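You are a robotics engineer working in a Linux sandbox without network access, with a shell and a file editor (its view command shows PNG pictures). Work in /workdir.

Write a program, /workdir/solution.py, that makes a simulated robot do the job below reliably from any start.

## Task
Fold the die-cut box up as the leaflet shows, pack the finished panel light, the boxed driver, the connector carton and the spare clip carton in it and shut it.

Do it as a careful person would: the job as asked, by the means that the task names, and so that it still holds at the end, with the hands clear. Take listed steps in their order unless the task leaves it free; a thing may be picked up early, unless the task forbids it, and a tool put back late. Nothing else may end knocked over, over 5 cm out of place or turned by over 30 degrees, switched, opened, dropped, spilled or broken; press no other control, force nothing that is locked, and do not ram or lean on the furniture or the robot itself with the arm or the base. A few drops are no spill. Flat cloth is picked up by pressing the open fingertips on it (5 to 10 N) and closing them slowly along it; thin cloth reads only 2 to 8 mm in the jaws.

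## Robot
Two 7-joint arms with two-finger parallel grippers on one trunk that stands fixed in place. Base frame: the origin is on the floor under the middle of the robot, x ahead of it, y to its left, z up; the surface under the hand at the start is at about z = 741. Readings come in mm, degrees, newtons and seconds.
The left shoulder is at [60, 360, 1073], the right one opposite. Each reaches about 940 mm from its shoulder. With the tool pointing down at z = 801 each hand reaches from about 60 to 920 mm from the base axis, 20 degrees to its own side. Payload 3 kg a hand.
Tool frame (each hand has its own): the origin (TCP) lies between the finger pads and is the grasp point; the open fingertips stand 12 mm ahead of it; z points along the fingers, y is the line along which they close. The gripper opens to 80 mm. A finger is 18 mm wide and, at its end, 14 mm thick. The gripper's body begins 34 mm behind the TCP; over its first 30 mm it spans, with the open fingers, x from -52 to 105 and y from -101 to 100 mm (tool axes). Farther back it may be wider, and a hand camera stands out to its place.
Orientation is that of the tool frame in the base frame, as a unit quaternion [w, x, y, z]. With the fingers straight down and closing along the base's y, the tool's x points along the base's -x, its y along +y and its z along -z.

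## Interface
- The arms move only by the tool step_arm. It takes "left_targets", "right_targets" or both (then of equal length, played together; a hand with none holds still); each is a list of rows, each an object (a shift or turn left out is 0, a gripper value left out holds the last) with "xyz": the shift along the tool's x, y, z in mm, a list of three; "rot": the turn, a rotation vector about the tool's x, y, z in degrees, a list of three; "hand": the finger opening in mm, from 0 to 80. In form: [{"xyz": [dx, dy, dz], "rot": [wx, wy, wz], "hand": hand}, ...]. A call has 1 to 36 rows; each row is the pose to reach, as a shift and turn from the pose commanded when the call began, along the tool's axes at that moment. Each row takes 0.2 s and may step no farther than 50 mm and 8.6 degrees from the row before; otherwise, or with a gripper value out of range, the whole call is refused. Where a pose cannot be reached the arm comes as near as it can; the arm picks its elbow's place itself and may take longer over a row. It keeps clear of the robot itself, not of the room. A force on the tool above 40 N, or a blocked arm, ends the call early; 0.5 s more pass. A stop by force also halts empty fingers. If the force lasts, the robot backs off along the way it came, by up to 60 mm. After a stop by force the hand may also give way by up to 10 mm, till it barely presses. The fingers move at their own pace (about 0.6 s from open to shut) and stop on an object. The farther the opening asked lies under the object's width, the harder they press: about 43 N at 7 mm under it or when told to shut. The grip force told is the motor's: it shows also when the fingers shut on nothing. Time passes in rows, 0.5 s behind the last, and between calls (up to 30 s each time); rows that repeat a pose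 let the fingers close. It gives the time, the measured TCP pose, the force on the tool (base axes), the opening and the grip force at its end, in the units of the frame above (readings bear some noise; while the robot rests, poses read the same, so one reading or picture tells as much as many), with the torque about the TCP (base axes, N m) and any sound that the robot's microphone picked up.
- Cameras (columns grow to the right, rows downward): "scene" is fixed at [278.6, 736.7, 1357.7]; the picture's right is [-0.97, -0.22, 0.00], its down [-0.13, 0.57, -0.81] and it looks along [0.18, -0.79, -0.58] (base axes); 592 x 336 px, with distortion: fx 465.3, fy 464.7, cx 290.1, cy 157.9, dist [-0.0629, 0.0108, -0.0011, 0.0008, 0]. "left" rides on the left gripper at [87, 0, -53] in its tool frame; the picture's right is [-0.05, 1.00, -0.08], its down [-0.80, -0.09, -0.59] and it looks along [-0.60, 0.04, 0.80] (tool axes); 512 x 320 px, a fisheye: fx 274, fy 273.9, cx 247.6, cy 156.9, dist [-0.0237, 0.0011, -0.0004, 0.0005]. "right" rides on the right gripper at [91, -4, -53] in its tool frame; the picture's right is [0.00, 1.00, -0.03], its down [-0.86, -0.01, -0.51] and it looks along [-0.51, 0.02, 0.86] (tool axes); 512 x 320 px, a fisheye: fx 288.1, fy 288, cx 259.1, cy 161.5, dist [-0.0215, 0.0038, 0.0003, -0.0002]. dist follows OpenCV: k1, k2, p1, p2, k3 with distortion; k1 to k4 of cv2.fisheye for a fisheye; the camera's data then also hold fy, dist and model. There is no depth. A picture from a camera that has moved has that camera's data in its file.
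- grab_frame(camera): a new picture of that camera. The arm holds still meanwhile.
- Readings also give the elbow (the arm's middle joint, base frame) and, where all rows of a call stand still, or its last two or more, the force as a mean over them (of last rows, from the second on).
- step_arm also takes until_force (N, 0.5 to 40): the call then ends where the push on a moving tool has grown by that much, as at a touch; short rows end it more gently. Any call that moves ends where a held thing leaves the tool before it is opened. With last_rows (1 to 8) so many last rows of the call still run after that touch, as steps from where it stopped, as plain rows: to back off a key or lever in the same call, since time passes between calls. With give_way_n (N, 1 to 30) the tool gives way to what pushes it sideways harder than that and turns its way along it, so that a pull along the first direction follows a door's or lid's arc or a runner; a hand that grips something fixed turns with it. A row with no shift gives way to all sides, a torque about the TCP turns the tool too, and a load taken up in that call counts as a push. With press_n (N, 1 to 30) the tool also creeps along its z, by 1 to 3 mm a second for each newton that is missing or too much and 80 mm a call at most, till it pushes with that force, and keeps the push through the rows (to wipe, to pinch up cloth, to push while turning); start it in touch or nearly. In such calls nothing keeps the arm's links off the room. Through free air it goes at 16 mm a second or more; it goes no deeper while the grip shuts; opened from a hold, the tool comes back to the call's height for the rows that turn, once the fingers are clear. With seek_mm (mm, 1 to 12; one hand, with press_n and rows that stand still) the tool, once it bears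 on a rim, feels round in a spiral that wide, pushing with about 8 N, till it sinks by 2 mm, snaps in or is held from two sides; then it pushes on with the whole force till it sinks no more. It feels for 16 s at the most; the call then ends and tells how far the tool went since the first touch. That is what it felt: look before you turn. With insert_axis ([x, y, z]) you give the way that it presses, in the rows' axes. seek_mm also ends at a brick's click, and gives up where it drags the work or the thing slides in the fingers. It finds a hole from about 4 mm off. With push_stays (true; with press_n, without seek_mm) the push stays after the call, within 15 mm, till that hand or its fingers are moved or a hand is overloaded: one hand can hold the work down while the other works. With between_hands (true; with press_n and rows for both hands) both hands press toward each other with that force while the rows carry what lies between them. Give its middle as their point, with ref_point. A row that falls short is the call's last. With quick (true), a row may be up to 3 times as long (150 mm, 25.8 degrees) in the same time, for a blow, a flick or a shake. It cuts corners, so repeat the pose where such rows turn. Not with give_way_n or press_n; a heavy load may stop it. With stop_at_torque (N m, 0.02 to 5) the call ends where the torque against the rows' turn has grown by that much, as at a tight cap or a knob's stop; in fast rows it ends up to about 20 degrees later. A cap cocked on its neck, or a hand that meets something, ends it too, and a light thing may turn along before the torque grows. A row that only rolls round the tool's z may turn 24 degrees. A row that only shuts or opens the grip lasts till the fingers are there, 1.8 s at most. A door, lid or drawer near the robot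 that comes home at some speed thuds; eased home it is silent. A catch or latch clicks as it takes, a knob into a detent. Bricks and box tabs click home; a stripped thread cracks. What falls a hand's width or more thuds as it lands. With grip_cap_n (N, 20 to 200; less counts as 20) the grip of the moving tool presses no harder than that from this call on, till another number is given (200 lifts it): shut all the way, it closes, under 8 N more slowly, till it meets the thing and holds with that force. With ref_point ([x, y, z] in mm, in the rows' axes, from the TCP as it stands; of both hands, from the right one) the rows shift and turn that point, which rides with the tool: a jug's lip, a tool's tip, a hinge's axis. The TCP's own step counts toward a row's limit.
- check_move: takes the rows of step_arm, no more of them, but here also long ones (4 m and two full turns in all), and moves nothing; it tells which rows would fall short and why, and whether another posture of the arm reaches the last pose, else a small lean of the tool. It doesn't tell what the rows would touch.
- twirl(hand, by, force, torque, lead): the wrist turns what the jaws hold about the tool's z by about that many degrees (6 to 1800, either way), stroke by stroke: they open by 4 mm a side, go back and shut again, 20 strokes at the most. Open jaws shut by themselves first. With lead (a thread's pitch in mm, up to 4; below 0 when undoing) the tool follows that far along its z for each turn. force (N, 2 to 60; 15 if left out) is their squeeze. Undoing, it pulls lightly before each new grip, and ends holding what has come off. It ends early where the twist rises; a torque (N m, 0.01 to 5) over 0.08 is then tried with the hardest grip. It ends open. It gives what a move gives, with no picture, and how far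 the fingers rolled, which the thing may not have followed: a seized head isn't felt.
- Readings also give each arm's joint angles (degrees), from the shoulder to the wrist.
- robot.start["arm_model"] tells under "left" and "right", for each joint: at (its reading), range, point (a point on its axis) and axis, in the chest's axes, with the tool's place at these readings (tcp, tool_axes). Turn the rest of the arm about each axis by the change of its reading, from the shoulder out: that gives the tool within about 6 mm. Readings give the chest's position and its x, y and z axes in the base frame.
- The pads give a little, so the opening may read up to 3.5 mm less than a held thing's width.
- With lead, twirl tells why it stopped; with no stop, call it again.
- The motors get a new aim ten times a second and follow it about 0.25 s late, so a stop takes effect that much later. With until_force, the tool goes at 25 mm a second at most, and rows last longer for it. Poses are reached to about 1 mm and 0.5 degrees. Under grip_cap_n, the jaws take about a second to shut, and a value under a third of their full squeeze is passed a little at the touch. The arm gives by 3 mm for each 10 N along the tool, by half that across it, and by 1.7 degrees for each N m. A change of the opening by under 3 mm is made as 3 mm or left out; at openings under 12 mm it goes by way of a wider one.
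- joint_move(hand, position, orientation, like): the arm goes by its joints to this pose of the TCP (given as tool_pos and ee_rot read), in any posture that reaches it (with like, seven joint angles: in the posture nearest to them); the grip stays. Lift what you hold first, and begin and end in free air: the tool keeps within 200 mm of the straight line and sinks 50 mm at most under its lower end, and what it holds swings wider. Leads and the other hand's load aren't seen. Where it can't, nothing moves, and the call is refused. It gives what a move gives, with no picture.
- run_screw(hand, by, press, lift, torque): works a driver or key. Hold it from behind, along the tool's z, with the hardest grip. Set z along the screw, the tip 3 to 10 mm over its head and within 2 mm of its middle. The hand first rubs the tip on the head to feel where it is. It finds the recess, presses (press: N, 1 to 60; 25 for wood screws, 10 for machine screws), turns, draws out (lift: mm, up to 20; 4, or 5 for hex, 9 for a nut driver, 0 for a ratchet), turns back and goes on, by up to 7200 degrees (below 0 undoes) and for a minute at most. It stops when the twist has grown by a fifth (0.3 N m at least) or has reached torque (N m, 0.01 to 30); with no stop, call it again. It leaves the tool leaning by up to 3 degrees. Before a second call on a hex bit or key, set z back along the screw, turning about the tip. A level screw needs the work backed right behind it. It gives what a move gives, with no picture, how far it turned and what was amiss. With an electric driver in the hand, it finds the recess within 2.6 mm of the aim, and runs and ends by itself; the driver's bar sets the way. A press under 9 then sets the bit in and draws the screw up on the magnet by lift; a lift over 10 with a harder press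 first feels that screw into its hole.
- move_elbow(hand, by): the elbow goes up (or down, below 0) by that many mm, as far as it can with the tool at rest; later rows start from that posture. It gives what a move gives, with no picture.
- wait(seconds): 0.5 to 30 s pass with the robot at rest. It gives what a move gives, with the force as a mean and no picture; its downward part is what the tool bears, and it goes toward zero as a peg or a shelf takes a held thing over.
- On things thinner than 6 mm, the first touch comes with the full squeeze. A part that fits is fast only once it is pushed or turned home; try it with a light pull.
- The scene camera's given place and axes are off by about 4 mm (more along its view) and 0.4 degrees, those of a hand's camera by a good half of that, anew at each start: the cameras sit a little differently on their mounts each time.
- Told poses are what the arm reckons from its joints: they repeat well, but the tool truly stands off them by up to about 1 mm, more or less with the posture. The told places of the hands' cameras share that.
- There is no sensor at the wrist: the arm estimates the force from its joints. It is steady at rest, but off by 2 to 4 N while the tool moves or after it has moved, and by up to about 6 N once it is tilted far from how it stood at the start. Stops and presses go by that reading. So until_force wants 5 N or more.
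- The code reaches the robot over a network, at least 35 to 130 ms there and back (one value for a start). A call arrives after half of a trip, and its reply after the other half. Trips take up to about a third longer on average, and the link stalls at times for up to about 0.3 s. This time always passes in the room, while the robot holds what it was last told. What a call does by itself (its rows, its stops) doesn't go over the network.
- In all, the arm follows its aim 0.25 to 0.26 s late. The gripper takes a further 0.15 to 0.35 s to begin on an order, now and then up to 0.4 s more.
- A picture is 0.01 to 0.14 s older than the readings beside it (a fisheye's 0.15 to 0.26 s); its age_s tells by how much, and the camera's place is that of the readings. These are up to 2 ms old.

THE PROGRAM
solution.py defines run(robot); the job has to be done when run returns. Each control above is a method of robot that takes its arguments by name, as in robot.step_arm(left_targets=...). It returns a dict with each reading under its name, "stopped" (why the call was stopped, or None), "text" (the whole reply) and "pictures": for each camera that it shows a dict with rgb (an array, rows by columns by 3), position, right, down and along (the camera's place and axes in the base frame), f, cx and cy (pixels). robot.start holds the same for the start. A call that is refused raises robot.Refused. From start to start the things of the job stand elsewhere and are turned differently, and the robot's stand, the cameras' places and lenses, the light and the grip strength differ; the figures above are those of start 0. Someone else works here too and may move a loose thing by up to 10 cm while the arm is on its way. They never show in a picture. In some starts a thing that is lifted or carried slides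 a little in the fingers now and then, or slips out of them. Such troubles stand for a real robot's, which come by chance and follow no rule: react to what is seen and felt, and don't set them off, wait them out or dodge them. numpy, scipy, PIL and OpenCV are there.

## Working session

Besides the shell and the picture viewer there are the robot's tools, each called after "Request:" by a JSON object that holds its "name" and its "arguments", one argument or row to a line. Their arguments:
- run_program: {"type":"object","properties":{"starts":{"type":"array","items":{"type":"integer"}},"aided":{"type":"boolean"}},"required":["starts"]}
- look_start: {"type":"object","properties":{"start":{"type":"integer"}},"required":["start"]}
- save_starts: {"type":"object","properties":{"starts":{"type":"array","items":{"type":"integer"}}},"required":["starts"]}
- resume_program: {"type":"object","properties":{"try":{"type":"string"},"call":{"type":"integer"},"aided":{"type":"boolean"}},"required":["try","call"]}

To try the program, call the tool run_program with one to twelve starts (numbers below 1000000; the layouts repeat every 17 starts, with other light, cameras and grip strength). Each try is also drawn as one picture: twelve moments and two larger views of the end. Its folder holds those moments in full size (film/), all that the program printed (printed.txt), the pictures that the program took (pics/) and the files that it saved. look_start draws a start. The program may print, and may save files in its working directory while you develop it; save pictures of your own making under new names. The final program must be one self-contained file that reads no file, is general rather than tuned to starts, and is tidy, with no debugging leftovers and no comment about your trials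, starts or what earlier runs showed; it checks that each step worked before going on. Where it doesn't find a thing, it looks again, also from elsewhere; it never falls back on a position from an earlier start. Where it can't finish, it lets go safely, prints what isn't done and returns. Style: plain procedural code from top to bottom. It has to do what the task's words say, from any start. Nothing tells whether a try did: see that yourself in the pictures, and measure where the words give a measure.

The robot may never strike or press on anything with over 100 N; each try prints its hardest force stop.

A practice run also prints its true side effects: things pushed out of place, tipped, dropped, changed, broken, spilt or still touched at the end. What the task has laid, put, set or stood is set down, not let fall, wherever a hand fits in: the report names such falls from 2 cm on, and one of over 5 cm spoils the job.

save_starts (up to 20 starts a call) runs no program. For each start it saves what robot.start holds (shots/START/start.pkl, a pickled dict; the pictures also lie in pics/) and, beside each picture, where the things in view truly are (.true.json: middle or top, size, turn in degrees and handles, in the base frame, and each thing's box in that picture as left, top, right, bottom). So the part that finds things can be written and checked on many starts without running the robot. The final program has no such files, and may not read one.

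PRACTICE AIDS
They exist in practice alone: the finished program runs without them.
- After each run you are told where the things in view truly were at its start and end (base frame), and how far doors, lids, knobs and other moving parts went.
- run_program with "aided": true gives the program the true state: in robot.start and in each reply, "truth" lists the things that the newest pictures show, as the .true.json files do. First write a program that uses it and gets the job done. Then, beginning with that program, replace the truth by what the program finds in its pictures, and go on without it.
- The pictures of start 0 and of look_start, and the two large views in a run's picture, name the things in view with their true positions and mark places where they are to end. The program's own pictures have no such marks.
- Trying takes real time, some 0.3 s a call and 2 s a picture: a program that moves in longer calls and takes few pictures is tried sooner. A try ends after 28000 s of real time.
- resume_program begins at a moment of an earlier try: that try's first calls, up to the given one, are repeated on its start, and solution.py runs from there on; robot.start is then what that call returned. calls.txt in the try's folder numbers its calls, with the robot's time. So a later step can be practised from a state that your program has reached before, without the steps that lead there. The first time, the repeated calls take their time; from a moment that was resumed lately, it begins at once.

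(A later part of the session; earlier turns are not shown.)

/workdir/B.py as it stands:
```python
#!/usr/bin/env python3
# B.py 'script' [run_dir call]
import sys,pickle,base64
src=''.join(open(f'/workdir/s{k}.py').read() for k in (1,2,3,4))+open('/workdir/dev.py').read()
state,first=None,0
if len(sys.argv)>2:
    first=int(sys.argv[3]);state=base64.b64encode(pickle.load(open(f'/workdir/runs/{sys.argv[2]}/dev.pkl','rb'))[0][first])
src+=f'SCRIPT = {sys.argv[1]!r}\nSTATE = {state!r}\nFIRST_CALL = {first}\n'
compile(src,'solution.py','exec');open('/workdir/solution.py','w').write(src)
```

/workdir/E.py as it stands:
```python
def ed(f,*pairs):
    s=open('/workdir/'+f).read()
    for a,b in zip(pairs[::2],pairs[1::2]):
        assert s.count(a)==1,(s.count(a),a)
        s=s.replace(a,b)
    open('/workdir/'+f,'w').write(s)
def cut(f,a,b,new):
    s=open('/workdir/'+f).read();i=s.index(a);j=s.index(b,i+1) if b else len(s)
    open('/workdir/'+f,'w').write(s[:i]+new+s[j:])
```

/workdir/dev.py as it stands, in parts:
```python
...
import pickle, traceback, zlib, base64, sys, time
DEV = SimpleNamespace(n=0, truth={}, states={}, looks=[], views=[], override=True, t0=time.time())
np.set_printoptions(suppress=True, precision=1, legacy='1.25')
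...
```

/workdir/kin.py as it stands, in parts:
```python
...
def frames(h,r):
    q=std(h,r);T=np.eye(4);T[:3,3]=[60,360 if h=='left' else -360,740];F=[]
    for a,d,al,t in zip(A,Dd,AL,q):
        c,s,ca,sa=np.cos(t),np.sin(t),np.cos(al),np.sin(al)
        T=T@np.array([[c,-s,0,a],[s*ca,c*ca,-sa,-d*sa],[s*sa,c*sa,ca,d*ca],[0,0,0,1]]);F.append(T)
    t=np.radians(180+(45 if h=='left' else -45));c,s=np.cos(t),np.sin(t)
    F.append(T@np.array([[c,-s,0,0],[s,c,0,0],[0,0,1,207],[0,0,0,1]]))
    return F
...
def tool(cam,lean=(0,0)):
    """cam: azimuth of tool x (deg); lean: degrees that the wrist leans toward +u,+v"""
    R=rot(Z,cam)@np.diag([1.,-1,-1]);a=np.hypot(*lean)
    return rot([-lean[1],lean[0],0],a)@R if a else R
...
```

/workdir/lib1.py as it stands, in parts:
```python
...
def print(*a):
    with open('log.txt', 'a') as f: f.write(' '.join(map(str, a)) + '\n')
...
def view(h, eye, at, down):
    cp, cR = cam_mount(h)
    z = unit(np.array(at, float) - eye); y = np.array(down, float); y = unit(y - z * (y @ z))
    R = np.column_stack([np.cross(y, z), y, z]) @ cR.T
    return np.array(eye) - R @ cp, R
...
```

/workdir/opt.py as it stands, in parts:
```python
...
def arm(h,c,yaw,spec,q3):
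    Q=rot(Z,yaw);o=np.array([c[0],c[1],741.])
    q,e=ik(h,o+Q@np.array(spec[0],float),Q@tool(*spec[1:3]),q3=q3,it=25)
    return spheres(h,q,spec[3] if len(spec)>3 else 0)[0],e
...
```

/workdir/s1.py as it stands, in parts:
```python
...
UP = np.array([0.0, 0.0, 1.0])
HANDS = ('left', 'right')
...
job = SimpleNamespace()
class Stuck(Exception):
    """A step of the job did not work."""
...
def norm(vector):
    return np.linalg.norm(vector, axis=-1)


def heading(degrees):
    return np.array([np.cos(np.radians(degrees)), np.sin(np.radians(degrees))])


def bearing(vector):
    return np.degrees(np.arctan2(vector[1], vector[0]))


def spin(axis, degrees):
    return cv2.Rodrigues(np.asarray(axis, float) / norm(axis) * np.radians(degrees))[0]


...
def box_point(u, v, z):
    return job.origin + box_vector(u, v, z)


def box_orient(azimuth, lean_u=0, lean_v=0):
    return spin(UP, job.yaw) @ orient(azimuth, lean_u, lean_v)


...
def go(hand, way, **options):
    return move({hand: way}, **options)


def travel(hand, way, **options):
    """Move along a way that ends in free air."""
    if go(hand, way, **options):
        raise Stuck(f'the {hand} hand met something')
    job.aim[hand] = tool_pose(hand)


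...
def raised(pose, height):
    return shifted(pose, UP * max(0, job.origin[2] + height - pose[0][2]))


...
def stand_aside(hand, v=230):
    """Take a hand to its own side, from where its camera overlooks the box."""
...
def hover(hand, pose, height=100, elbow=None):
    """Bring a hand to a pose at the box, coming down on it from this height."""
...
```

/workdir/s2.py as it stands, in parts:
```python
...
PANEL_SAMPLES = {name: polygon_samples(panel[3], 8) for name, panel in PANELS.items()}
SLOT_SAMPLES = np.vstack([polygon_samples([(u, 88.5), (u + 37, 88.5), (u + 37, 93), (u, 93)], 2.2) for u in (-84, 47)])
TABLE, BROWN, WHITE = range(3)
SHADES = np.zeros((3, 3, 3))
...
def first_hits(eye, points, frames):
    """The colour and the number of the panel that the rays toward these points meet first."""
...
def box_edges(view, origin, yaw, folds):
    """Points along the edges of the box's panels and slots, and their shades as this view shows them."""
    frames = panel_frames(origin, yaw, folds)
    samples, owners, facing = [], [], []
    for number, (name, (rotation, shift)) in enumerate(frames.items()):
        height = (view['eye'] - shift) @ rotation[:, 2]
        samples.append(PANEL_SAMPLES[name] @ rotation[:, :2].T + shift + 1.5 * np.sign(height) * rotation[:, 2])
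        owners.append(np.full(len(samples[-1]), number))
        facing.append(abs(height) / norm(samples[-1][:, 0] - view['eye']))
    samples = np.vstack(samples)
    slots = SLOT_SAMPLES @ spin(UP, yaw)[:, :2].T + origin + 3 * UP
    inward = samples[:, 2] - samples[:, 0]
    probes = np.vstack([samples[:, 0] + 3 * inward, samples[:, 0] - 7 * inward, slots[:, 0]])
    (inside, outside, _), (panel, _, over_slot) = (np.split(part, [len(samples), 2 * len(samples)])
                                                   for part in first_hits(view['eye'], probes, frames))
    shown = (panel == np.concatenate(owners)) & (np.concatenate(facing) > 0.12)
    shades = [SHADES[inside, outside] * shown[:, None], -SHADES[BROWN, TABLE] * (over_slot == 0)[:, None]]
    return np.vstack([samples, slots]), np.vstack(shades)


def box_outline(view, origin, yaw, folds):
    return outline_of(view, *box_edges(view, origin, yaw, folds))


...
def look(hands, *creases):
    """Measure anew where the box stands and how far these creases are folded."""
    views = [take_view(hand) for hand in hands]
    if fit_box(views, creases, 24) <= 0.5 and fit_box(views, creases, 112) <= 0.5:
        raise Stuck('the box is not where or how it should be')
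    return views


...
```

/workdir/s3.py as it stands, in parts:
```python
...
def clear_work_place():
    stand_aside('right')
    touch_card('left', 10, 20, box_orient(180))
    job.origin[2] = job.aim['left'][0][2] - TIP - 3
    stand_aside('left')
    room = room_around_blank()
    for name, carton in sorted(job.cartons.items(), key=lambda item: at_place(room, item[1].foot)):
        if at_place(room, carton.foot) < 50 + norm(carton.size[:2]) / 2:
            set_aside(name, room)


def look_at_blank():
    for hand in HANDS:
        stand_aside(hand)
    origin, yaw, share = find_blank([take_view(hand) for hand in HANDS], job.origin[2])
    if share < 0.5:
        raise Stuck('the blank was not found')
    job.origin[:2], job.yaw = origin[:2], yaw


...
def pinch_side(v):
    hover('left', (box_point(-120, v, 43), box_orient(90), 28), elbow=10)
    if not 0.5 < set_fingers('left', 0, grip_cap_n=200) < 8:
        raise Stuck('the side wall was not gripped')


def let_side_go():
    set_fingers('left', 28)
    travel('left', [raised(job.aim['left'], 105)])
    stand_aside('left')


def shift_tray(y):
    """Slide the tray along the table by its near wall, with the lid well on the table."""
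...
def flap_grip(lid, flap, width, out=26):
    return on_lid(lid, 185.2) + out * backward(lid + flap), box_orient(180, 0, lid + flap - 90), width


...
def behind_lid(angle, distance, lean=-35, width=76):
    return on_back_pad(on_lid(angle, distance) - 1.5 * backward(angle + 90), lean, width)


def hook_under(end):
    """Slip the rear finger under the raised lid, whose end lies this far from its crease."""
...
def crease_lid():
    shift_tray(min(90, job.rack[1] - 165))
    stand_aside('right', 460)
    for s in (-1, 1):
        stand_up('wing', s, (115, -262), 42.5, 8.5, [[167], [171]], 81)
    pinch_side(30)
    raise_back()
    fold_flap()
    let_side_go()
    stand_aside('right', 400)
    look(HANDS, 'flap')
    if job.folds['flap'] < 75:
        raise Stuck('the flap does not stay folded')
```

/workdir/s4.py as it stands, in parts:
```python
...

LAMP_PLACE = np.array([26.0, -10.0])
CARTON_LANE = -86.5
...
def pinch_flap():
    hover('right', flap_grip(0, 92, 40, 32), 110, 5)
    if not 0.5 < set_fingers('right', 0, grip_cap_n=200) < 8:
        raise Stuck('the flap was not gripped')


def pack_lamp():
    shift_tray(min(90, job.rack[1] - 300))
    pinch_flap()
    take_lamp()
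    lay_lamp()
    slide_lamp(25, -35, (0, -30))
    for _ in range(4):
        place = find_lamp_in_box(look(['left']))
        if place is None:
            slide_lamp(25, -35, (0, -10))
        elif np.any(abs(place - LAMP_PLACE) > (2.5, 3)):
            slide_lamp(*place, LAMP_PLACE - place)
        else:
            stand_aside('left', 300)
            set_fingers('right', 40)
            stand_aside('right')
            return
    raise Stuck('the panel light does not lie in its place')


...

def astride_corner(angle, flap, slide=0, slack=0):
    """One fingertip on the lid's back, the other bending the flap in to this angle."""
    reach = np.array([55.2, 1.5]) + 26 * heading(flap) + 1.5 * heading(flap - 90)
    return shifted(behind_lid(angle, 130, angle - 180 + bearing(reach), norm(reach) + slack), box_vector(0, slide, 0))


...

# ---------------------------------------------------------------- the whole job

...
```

View /workdir/v/a.png

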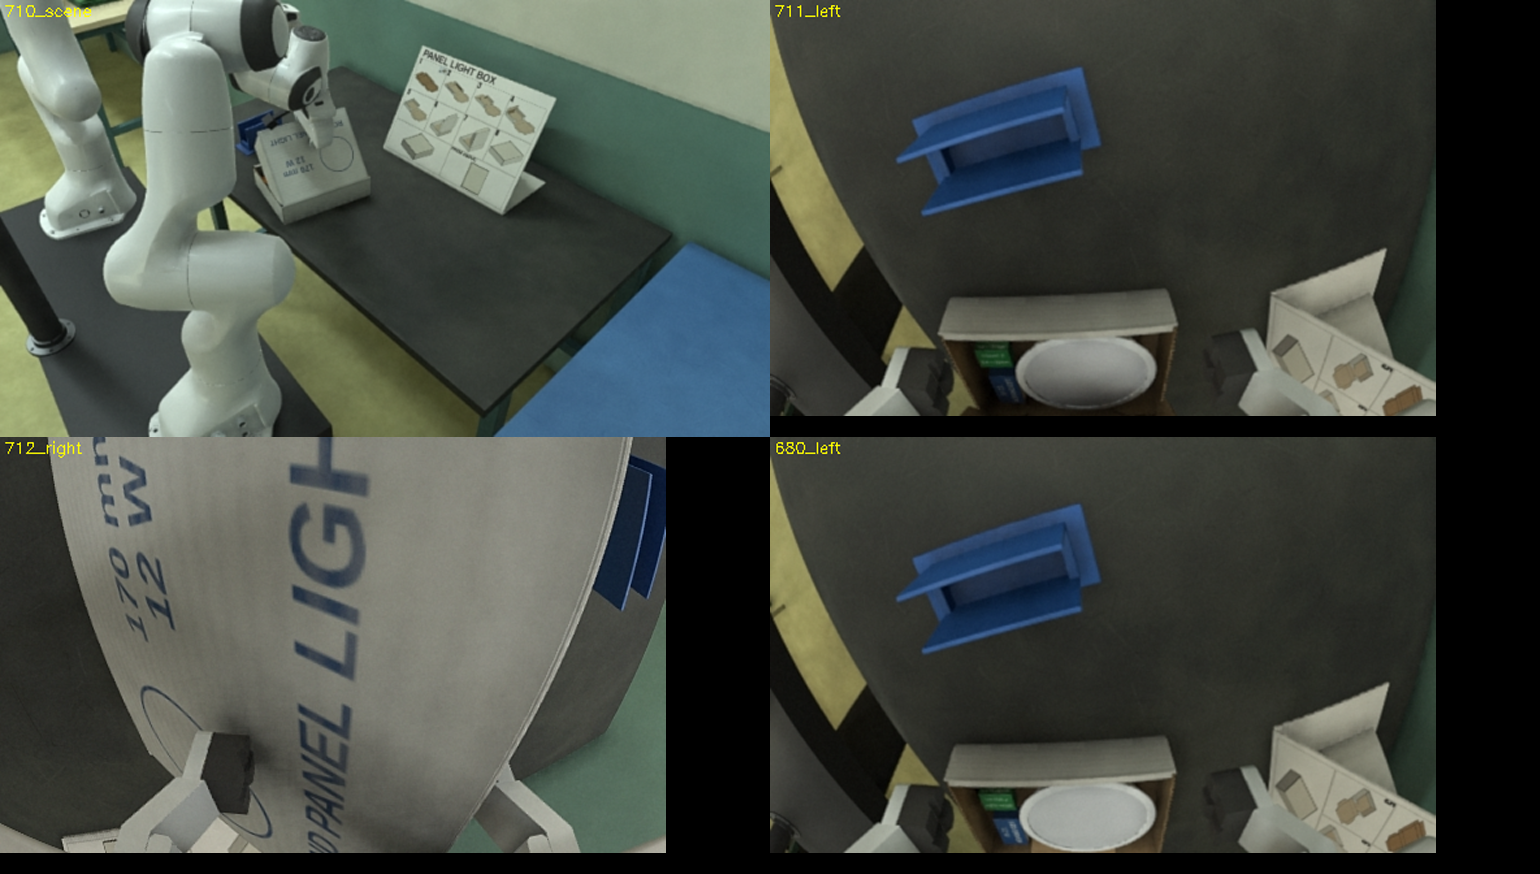

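```bash
cd /workdir
cat t7.py; cat off.py; sed -n 1,60p opt.py; grep -n "^def " kin.py
```

```text
from off import *
for r in sorted(glob.glob('runs/'+sys.argv[1]+'*')):
  for L in looks(r):
    V=L['views'][-len(L['args'][0]):];t0=time.time();cr=L['args'][1:]
    s=fit_box(V,cr,24);t=true_box()
    print(r[5:],L['n'],''.join(v['hand'][0] for v in V),f'{s:.2f}',t and num(np.r_[((job.origin-t[0])@spin(UP,job.yaw))[:2],job.yaw-t[1]],1),[(n,round(job.folds[n]),DEV.truth.get(TRUE_NAME[n],{}).get('now')) for n in cr],f'{time.time()-t0:.1f}s')
import pickle,zlib,sys,time,glob
exec(''.join(open(f'/workdir/s{k}.py').read() for k in (1,2,3,4)))
_d=open('/workdir/dev.py').read()
exec(_d[:_d.index('def log')]+_d[_d.index('def num'):_d.index('class Proxy')]+_d[_d.index('def true_box'):_d.index('def report')])
def looks(run,kind='look'):
    for L in pickle.load(open(f'{run}/dev.pkl','rb'))[1]:
        if L['kind']!=kind: continue
        vars(job).update(pickle.loads(zlib.decompress(L['state'])));DEV.truth=L['truth']
        L['views']=[dict(v,rgb=cv2.GaussianBlur(cv2.imdecode(v['rgb'],1).astype(np.float32),(0,0),0.7),free=cv2.imdecode(v['free'],0).astype(np.float32)) for v in L['views']]
        yield L
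def draw(v,outline=None,K=1.0):
    im=cv2.resize((v['rgb']*(0.6+0.4*v['free'][...,None])).astype(np.uint8)[...,::-1],None,fx=K,fy=K).copy()
    o=outline or box_outline(v,job.origin,job.yaw,job.folds)
    _,s,shown=edge_profiles(v,o,1.5)
    for p,k in zip(o[0][shown],s.max(1)[shown]): cv2.circle(im,tuple(np.round(p*K).astype(int)),1,(0,255,0) if k>0.08 else (0,0,255),-1)
    return im
def sheet(ims,cols):
    ims=ims+[ims[0]*0]*(-len(ims)%cols)
    cv2.imwrite('/workdir/v/a.png',np.vstack([np.hstack(ims[k:k+cols]) for k in range(0,len(ims),cols)]))
if __name__=='__main__':
    ims=[]
    for a in sys.argv[1:]:
        r,ns=a.split(':');ns=list(map(int,ns.split(',')))
        for L in looks(glob.glob(f'runs/{r}*')[0]):
            if L['n'] in ns:
                fit_box(L['views'],L['args'][1:],8);ims+=[draw(v) for v in L['views']]
    sheet(ims,3)
from kin import *
import sys
rng=np.random.default_rng(0)
def line(a,b,n=14): return np.linspace(a,b,n)
def handpts(p,R,w):
    """boxes of the hand in tool axes: lo,hi"""
    return [((-30,-101,-100),(30,101,-34)),((-54,-20,-95),(0,20,-52)),((66,-24,-76),(106,24,-32)),((25,-15,-90),(70,15,-52))]
def envclear(p,R,pts):
    d=1e9
    for lo,hi in handpts(p,R,0):
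        c=np.array([[x,y,z] for x in(lo[0],hi[0]) for y in (lo[1],hi[1]) for z in (lo[2],hi[2])])@R.T+p
        d=min(d,c[:,2].min()-3)
        if len(pts):
            q=(pts-p)@R;e=np.maximum(np.array(lo)-q,q-np.array(hi))
            d=min(d,(np.linalg.norm(np.maximum(e,0),axis=1)+np.minimum(e.max(1),0)).min())
    return d
def arm(h,c,yaw,spec,q3):
    Q=rot(Z,yaw);o=np.array([c[0],c[1],741.])
    q,e=ik(h,o+Q@np.array(spec[0],float),Q@tool(*spec[1:3]),q3=q3,it=25)
    return spheres(h,q,spec[3] if len(spec)>3 else 0)[0],e
def score(sc,x):
    hh,H,q3h,Ps,q3p,pts,cs=sc(x);ph='left' if hh=='right' else 'right'
    env=min(envclear(np.array(s[0],float),tool(*s[1:3]),pts) for s in [H]+Ps)
    m=1e9
    for c in cs:
        a,e=arm(hh,c,-9,H,q3h)
        for s in Ps:
            b,f=arm(ph,c,-9,s,q3p)
            m=min(m,(np.linalg.norm(a[:,None,:3]-b[None,:,:3],axis=2)-a[:,None,3]-b[None,:,3]).min()-5*max(e,f))
    return m-4*max(0,9-env),env
def search(sc,x0,lo,hi,n=400):
    x=np.array(x0,float);lo=np.array(lo,float);hi=np.array(hi,float);b=score(sc,x);print('from',np.round(b))
    for i in range(n):
        y=np.clip(x+(hi-lo)*rng.normal(size=len(x))*0.12*(rng.random(len(x))<0.5),lo,hi).round();s=score(sc,y)
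        if s[0]>b[0]:x,b=y,s
    print(np.round(b),x.tolist(),flush=True)
C1=[(480,20),(490,-100),(610,10),(565,-150)];C2=[(565,35),(480,80),(610,110)]
tray=np.vstack([line((s*120,-95,55),(s*120,99,55)) for s in(-1,1)]+[line((s*120,-96,53),(s*60,-96,53),6) for s in(-1,1)]+[line((-120,95,56),(120,95,56))])
def flap(s,hinge,wd,v0,pts,cs):
    def sc(x):
        u,dv,az,lu,lv,q3h,q3p,l1,l2,az2,v=x
        k=wd/53.3;v=v0+v
        Ps=[((s*(hinge+wd-30),v,14),180+90*s,(4*s,0),60),((s*(hinge+wd*.8-30),v,14+25*k),180+90*s,(4*s,0),60),((s*(hinge+wd*.5-30),v,14+38*k),180+90*s,(4*s,-s*l1*.6),60),((s*(hinge+wd*.15-20),v,14+40*k),180+90*s,(4*s,-s*l1),40),
            ((s*(hinge-24*k),v-12*s,36 if wd>50 else 24),270+90*s+az2,(0,-s*l2),0)]
        return 'left' if s>0 else 'right',((-s*u,v+s*dv,17),az,(-s*lu,s*lv)),q3h,Ps,q3p,pts,cs
    return sc
if __name__=='__main__':
  for name,s,sc in (('near side',-1,flap(-1,119.5,53.3,10,np.zeros((0,3)),C1)),('far side',1,flap(1,119.5,53.3,-10,line((-115,-154,53),(-115,154,53),25),C1)),('near wing',-1,flap(-1,115,42.5,-255,tray,C2)),('far wing',1,flap(1,115,42.5,-265,np.vstack([tray,line((-110,-190,42),(-110,-315,42))]),C2))):
    if name.split()[1] not in sys.argv: continue
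    print(name);az=335 if s<0 else 180
    search(sc,[45,35,az,13,12,30 if s<0 else 5,5 if s<0 else 30,14,14,0,0],[30,0,az-70,0,0,-10,-10,0,0,-30,-25],[52,36,az+70,25,25,40,40,18,18,30,25])
5:def std(h,r):
8:def frames(h,r):
17:def ik(h,p,R,q0=None,q3=0,it=60):
33:def seg(a,b,r,n=5): return [np.r_[np.array(a)+(np.array(b)-np.array(a))*t,r] for t in np.linspace(0,1,n)]
39:def spheres(h,q,w=80):
47:def clearance(qL,qR,wl=80,wr=80):
53:def unit(v):
55:def rot(axis,deg): return Rot.from_rotvec(unit(axis)*np.radians(deg)).as_matrix()
56:def tool(cam,lean=(0,0)):
60:def pair(c,L,R):
64:def show(name,L,R,cs=((500,50),(500,-140),(590,50),(590,-140))):
67:def pair2(c,L,R,q3=(0,0)):
72:def show2(name,L,R,yaw=10,q3=(0,0),cs=CS):
```

```bash
cd /workdir && nproc && python3 - <<'E'
from E import *
ed('s2.py', """        height = (view['eye'] - shift) @ rotation[:, 2]
        samples.append(PANEL_SAMPLES[name] @ rotation[:, :2].T + shift + 1.5 * np.sign(height) * rotation[:, 2])
        owners.append(np.full(len(samples[-1]), number))
        facing.append(abs(height) / norm(samples[-1][:, 0] - view['eye']))
""", """        height = (view['eye'] - shift) @ rotation[:, 2]
        edge = PANEL_SAMPLES[name] @ rotation[:, :2].T + shift
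        outward, sight = edge[:, 0] - edge[:, 2], view['eye'] - edge[:, 0]
        cut_shows = (outward[:, 2] > 0.5) & (np.sum(outward * sight, 1) > 0) & (height > 0)
        samples.append(edge + np.where(cut_shows, -1.5, 1.5)[:, None, None] * np.sign(height) * rotation[:, 2])
        owners.append(np.full(len(edge), number))
        facing.append(abs(height) / norm(sight))
""")
E
python3 t7.py 072 2>&1 | cut -c13-100; python3 off.py 072:371,543,622,444
```

```text
2
230 l 0.90 1.0 -0.1 0.2 [('far front ear', 92, 91.6), ('far side', 83, 83.8)] 0.4s
243 l 0.95 -0.4 0.8 0.2 [('near front ear', 94, 92.8), ('near side', 83, 83.1)] 0.4s
253 lr 0.91 1.2 0.3 0.4 [] 0.2s
271 r 0.71 0.6 1.1 0.1 [('far back ear', 89, 88.1), ('far side', 84, 84.1)] 0.4s
284 r 0.82 -0.3 2.3 0.5 [('near back ear', 92, 91.2), ('near side', 84, 83.3)] 0.4s
295 lr 0.86 1.1 0.7 0.4 [] 0.3s
311 l 0.79 -0.3 0.4 0.3 [('front', 0, -0.0), ('ledge', 32, 29.4)] 0.4s
322 l 0.80 -0.6 0.5 0.1 [('ledge', 33, 32.8)] 0.3s
357 lr 0.71 1.6 -0.4 0.4 [] 0.2s
371 lr 0.70 0.0 0.4 0.6 [] 0.2s
388 l 0.83 -0.1 -0.4 -0.1 [('near wing', 32, 37.3)] 0.3s
395 l 0.90 -0.8 1.4 0.3 [('near wing', 85, 83.5)] 0.3s
406 lr 0.88 2.1 -0.2 0.3 [] 0.2s
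425 r 0.76 -1.3 -0.4 0.5 [('far wing', 5, 8.7)] 0.3s
437 r 0.78 -2.4 0.0 0.6 [('far wing', 29, 34.6)] 0.3s
444 r 0.77 -2.2 0.2 0.3 [('far wing', 85, 84.6)] 0.3s
456 lr 0.87 0.1 -0.0 0.4 [] 0.3s
469 r 0.84 1.4 1.2 -0.1 [('back', 14, 13.7)] 0.3s
497 lr 0.74 0.0 -0.4 0.3 [('flap', 97, 93.3)] 0.5s
511 lr 0.73 0.6 -0.2 0.1 [] 0.2s
543 l 0.95 2.5 -0.2 0.3 [] 0.1s
553 l 0.93 2.2 -0.4 0.3 [] 0.1s
563 lr 0.69 0.9 -0.0 0.2 [] 0.3s
622 lr 0.67 0.8 -0.2 0.2 [] 0.3s
640 lr 0.70 2.4 -0.2 0.2 [('back', 8, 8.9)] 0.5s
```

View /workdir/v/a.png

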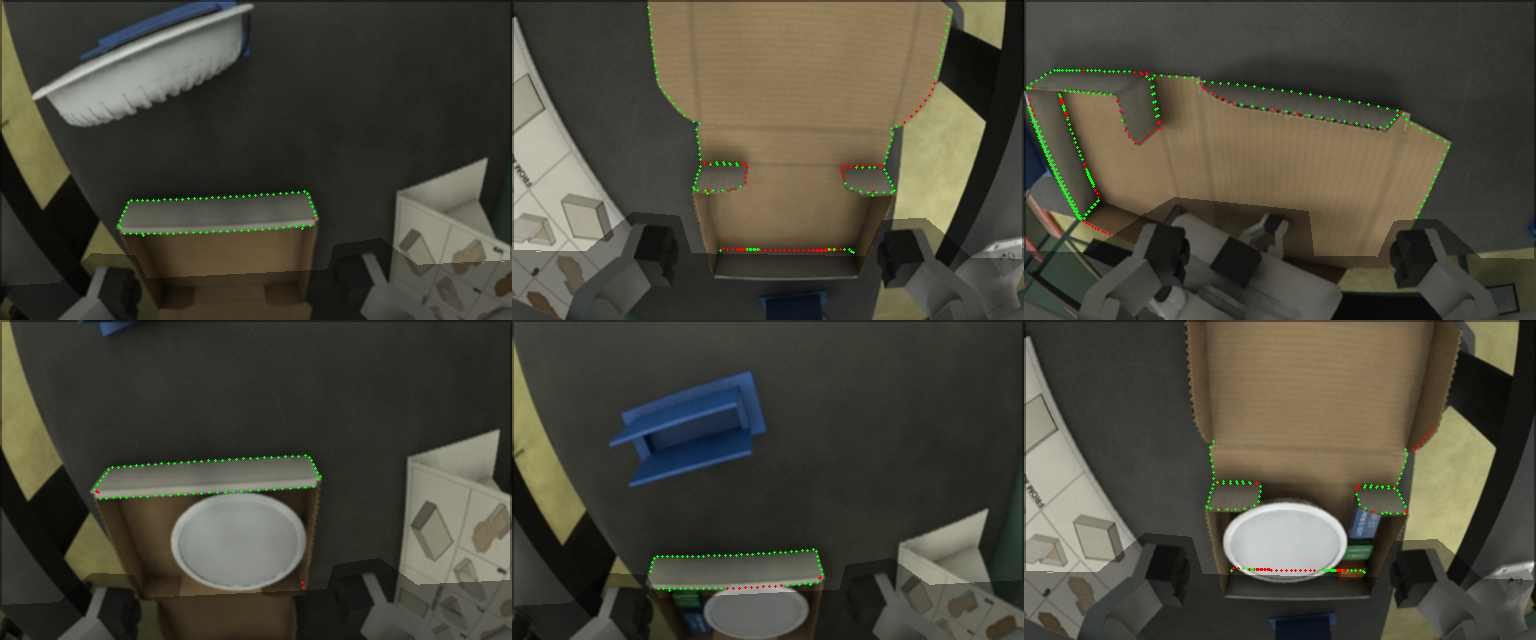

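```bash
cd /workdir && python3 - <<'E'
from E import *
cut('s2.py', "    samples, owners, facing = [], [], []", "def box_outline", """    samples, backs, owners = [], [], []
    for number, (name, (rotation, shift)) in enumerate(frames.items()):
        normal = rotation[:, 2] * np.sign((view['eye'] - shift) @ rotation[:, 2])
        samples.append(PANEL_SAMPLES[name] @ rotation[:, :2].T + shift + 1.5 * normal)
        backs += [-3 * normal] * len(samples[-1])
        owners += [number] * len(samples[-1])
    samples, backs = np.vstack(samples), np.array(backs)
    slots = SLOT_SAMPLES @ spin(UP, yaw)[:, :2].T + origin + 3 * UP
    inward, rays = samples[:, 2] - samples[:, 0], samples[:, 0] - view['eye']
    probes = np.vstack([samples[:, 0] + 3 * inward, samples[:, 0] - 7 * inward, slots[:, 0]])
    (inside, outside, _), (panel, _, over_slot) = (np.split(part, [len(samples), 2 * len(samples)])
                                                   for part in first_hits(view['eye'], probes, frames))
    shown = (panel == owners) & (np.sum(backs * rays, 1) > 0.36 * norm(rays))
    top_shows = (inward[:, 2] < -0.8) & (inside == BROWN)
    shades = [SHADES[inside, outside] * shown[:, None], -SHADES[BROWN, TABLE] * (over_slot == 0)[:, None]]
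    return np.vstack([samples + (backs * top_shows[:, None])[:, None], slots]), np.vstack(shades)


""")
E
python3 t7.py 072 2>&1 | cut -c13-100
cat > t8.py <<'E'
from opt import *
def corner(t,f=100):
    reach=np.array([55.2,1.5])+26*np.array([np.cos(np.radians(f)),np.sin(np.radians(f))])
    return t,130,t-180+np.degrees(np.arctan2(reach[1],reach[0])),np.hypot(*reach)
def behind(t,r,lean,w):
    a=lambda d:np.array([0,-np.cos(np.radians(d)),np.sin(np.radians(d))])
    p=np.array([0,-97.5,1.5])+53*a(min(t,90))+r*a(t)-tool(180,(0,lean))@[0,-w/2,12.4]
    return p,180,(0,lean),w
for name,L in (('side70',((-120,70,43),90,(0,0),0)),('side70 lean',((-120,72,43),90,(0,15),0)),('side up',((-120,85,105),90,(0,0),28)),('front',((-60,94,40),180,(0,0),9)),('stop',((0,122,35),90,(0,20),0)),('aside',((30,230,235),90,(0,0),80)),('aside300',((30,300,235),90,(0,0),80))):
    out=[]
    for R in (behind(100,160,-35,76),behind(*corner(105)),behind(*corner(113)),behind(*corner(125)),behind(*corner(169)),behind(181,140,-10,76)):
        m=1e9
        for c in ((480,80),(550,-110),(620,60)):
            a,e=arm('left',c,-9,L,10);b,f=arm('right',c,-9,R,-15)
            m=min(m,(np.linalg.norm(a[:,None,:3]-b[None,:,:3],axis=2)-a[:,None,3]-b[None,:,3]).min())
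            if max(e,f)>2: print('reach',name,c,round(e),round(f),np.round(R[0]))
        out.append(round(m))
    print(name,out)
E
python3 t8.py | sort -u | head -30
```

```text
230 l 0.90 0.9 -0.2 0.2 [('far front ear', 93, 91.6), ('far side', 86, 83.8)] 0.5s
243 l 0.92 -0.4 0.8 0.2 [('near front ear', 95, 92.8), ('near side', 86, 83.1)] 0.4s
253 lr 0.87 0.9 0.3 0.5 [] 0.3s
271 r 0.74 0.7 1.1 0.1 [('far back ear', 89, 88.1), ('far side', 84, 84.1)] 0.4s
284 r 0.82 -0.2 2.3 0.5 [('near back ear', 93, 91.2), ('near side', 85, 83.3)] 0.4s
295 lr 0.85 0.1 0.7 0.2 [] 0.3s
311 l 0.79 -0.3 0.4 0.3 [('front', 1, -0.0), ('ledge', 29, 29.4)] 0.4s
322 l 0.81 -0.5 0.5 0.1 [('ledge', 32, 32.8)] 0.3s
357 lr 0.72 1.2 -0.4 0.5 [] 0.3s
371 lr 0.74 0.2 0.3 0.2 [] 0.3s
388 l 0.86 -0.1 -0.0 -0.1 [('near wing', 36, 37.3)] 0.3s
395 l 0.90 -0.8 1.4 0.3 [('near wing', 85, 83.5)] 0.3s
406 lr 0.87 1.5 -0.2 0.4 [] 0.3s
425 r 0.75 -1.4 -0.4 0.5 [('far wing', 4, 8.7)] 0.3s
437 r 0.71 -2.4 -0.5 0.7 [('far wing', 33, 34.6)] 0.3s
444 r 0.70 -2.1 -0.7 0.3 [('far wing', 86, 84.6)] 0.3s
456 lr 0.84 1.0 -0.0 0.2 [] 0.3s
469 r 0.84 1.4 1.2 -0.1 [('back', 14, 13.7)] 0.3s
497 lr 0.74 1.2 -0.4 0.1 [('flap', 97, 93.3)] 0.6s
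511 lr 0.73 0.6 -0.2 0.2 [] 0.3s
543 l 0.89 1.1 -0.2 0.3 [] 0.2s
553 l 0.89 1.0 -0.4 0.3 [] 0.1s
563 lr 0.69 0.8 -0.0 0.3 [] 0.3s
622 lr 0.67 0.7 -0.2 0.3 [] 0.3s
640 lr 0.71 2.2 -0.1 0.3 [('back', 8, 8.9)] 0.6s
aside [120, 160, 125, 91, 1, 66]
aside300 [169, 206, 183, 147, 47, 112]
front [59, 76, 45, 9, -70, -51]
side up [73, 84, 62, 25, -83, -79]
side70 [81, 88, 65, 35, -75, -83]
side70 lean [25, 43, 20, -2, -70, -65]
stop [29, 52, 17, -32, -73, -61]
```

```bash
cd /workdir && python3 - <<'E'
from E import *
ed('s2.py', "backs += [-3 * normal]", "backs += [-2 * normal]", "> 0.36 * norm(rays)", "> 0.24 * norm(rays)")
ed('s3.py', "42.5, 8.5, [[167], [171]], 81)", "42.5, 8.5, [[167, 167], [167], [170], [172]], 88)",
 "def let_side_go():", "def let_side_go(aside=230):", """    travel('left', [raised(job.aim['left'], 105)])
    stand_aside('left')


def shift_tray""", """    travel('left', [raised(job.aim['left'], 105)])
    stand_aside('left', aside)


def shift_tray""")
ed('s4.py', "np.array([26.0, -10.0])", "np.array([24.5, -10.0])", "> (2.5, 3)", "> (2, 3)")
cut('s4.py', "def astride_corner", "# ---------------------------------------------------------------- the whole", '''def astride_corner(angle, flap, slack=0):
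    """One fingertip on the lid's back, the other bending the flap in to this angle."""
    reach = np.array([55.2, 1.5]) + 26 * heading(flap) + 1.5 * heading(flap - 90)
    return behind_lid(angle, 130, angle - 180 + bearing(reach), norm(reach) + slack)


def ease_lid_up():
    """Lift the lid by its flap and let it back, so that it rests a little above the table."""
    for top in (64, 76, 84):
        pinch_flap()
        go('right', [flap_grip(top * t, 92 + (40 - top) * t, 0, 32) for t in np.linspace(0, 1, 16)])
        travel('right', [flap_grip(top * t, 92 + (40 - top) * t, 0, 32) for t in np.linspace(1, 0.25, 10)]
               + [flap_grip(16, 88, 40, 32)] * 4 + [flap_grip(16, 88, 40, 90)])
        travel('right', [(box_point(-110, -290, 215), box_orient(180), 80)])
        job.folds['back'] = 14
        look(HANDS, 'back')
        if job.folds['back'] > 7:
            return
    raise Stuck('the lid does not stay off the table')


def tuck_lid(flap):
    """Bring the lid down with its flap bent in, so that the wings and the flap enter. Returns whether they did."""
    for first, last in ((110, 128), (128, 150), (150, 163), (163, 169)):
        way = [astride_corner(angle, np.interp(angle, (110, 130), (96, flap))) for angle in np.linspace(first, last, 8)]
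        if go('right', way, until_force=12):
            travel('right', [astride_corner(angle, 96) for angle in np.linspace(first, 110, 12)])
            return False
    return True


def shut_lid():
    ease_lid_up()
    pinch_side(70)
    hook_under(185.2)
    go('right', [behind_lid(angle, np.interp(angle, (5, 30, 90), (174, 168, 160))) for angle in np.linspace(5, 100, 28)])
    go('right', [behind_lid(102, 150, -45), astride_corner(105, 90, 12), astride_corner(110, 96)], step=8)
    let_side_go(320)
    if not (tuck_lid(106) or tuck_lid(116)):
        raise Stuck('the wings and the flap do not go in')
    for angles in ((169, 175), (175, 181)):
        go('right', [behind_lid(angle, 140, -10) for angle in np.linspace(*angles, 8)], until_force=12, step=4)
    go('right', [job.aim['right']] * 10, press_n=12)
    travel('right', [raised(job.aim['right'], 130)], step=8)
    for hand in HANDS:
        stand_aside(hand)
    job.folds.update(back=90, lid=90, flap=90)
    look(HANDS, 'lid')
    if job.folds['lid'] < 87:
        raise Stuck('the lid is not down')


''')
ed('s4.py', """    for hand in HANDS:
        stand_aside(hand)
    job.folds.update(back=90""", """    stand_aside('right')
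    stand_aside('left')
    job.folds.update(back=90""", "hover('right', flap_grip(0, 92, 40, 32), 110, 5)", "hover('right', flap_grip(job.folds['back'], 92, 40, 32), 130, 5)")
ed('dev.py', "override=True", "override=False")
E
./B.py "rest()"
```

```text
(no output)
```

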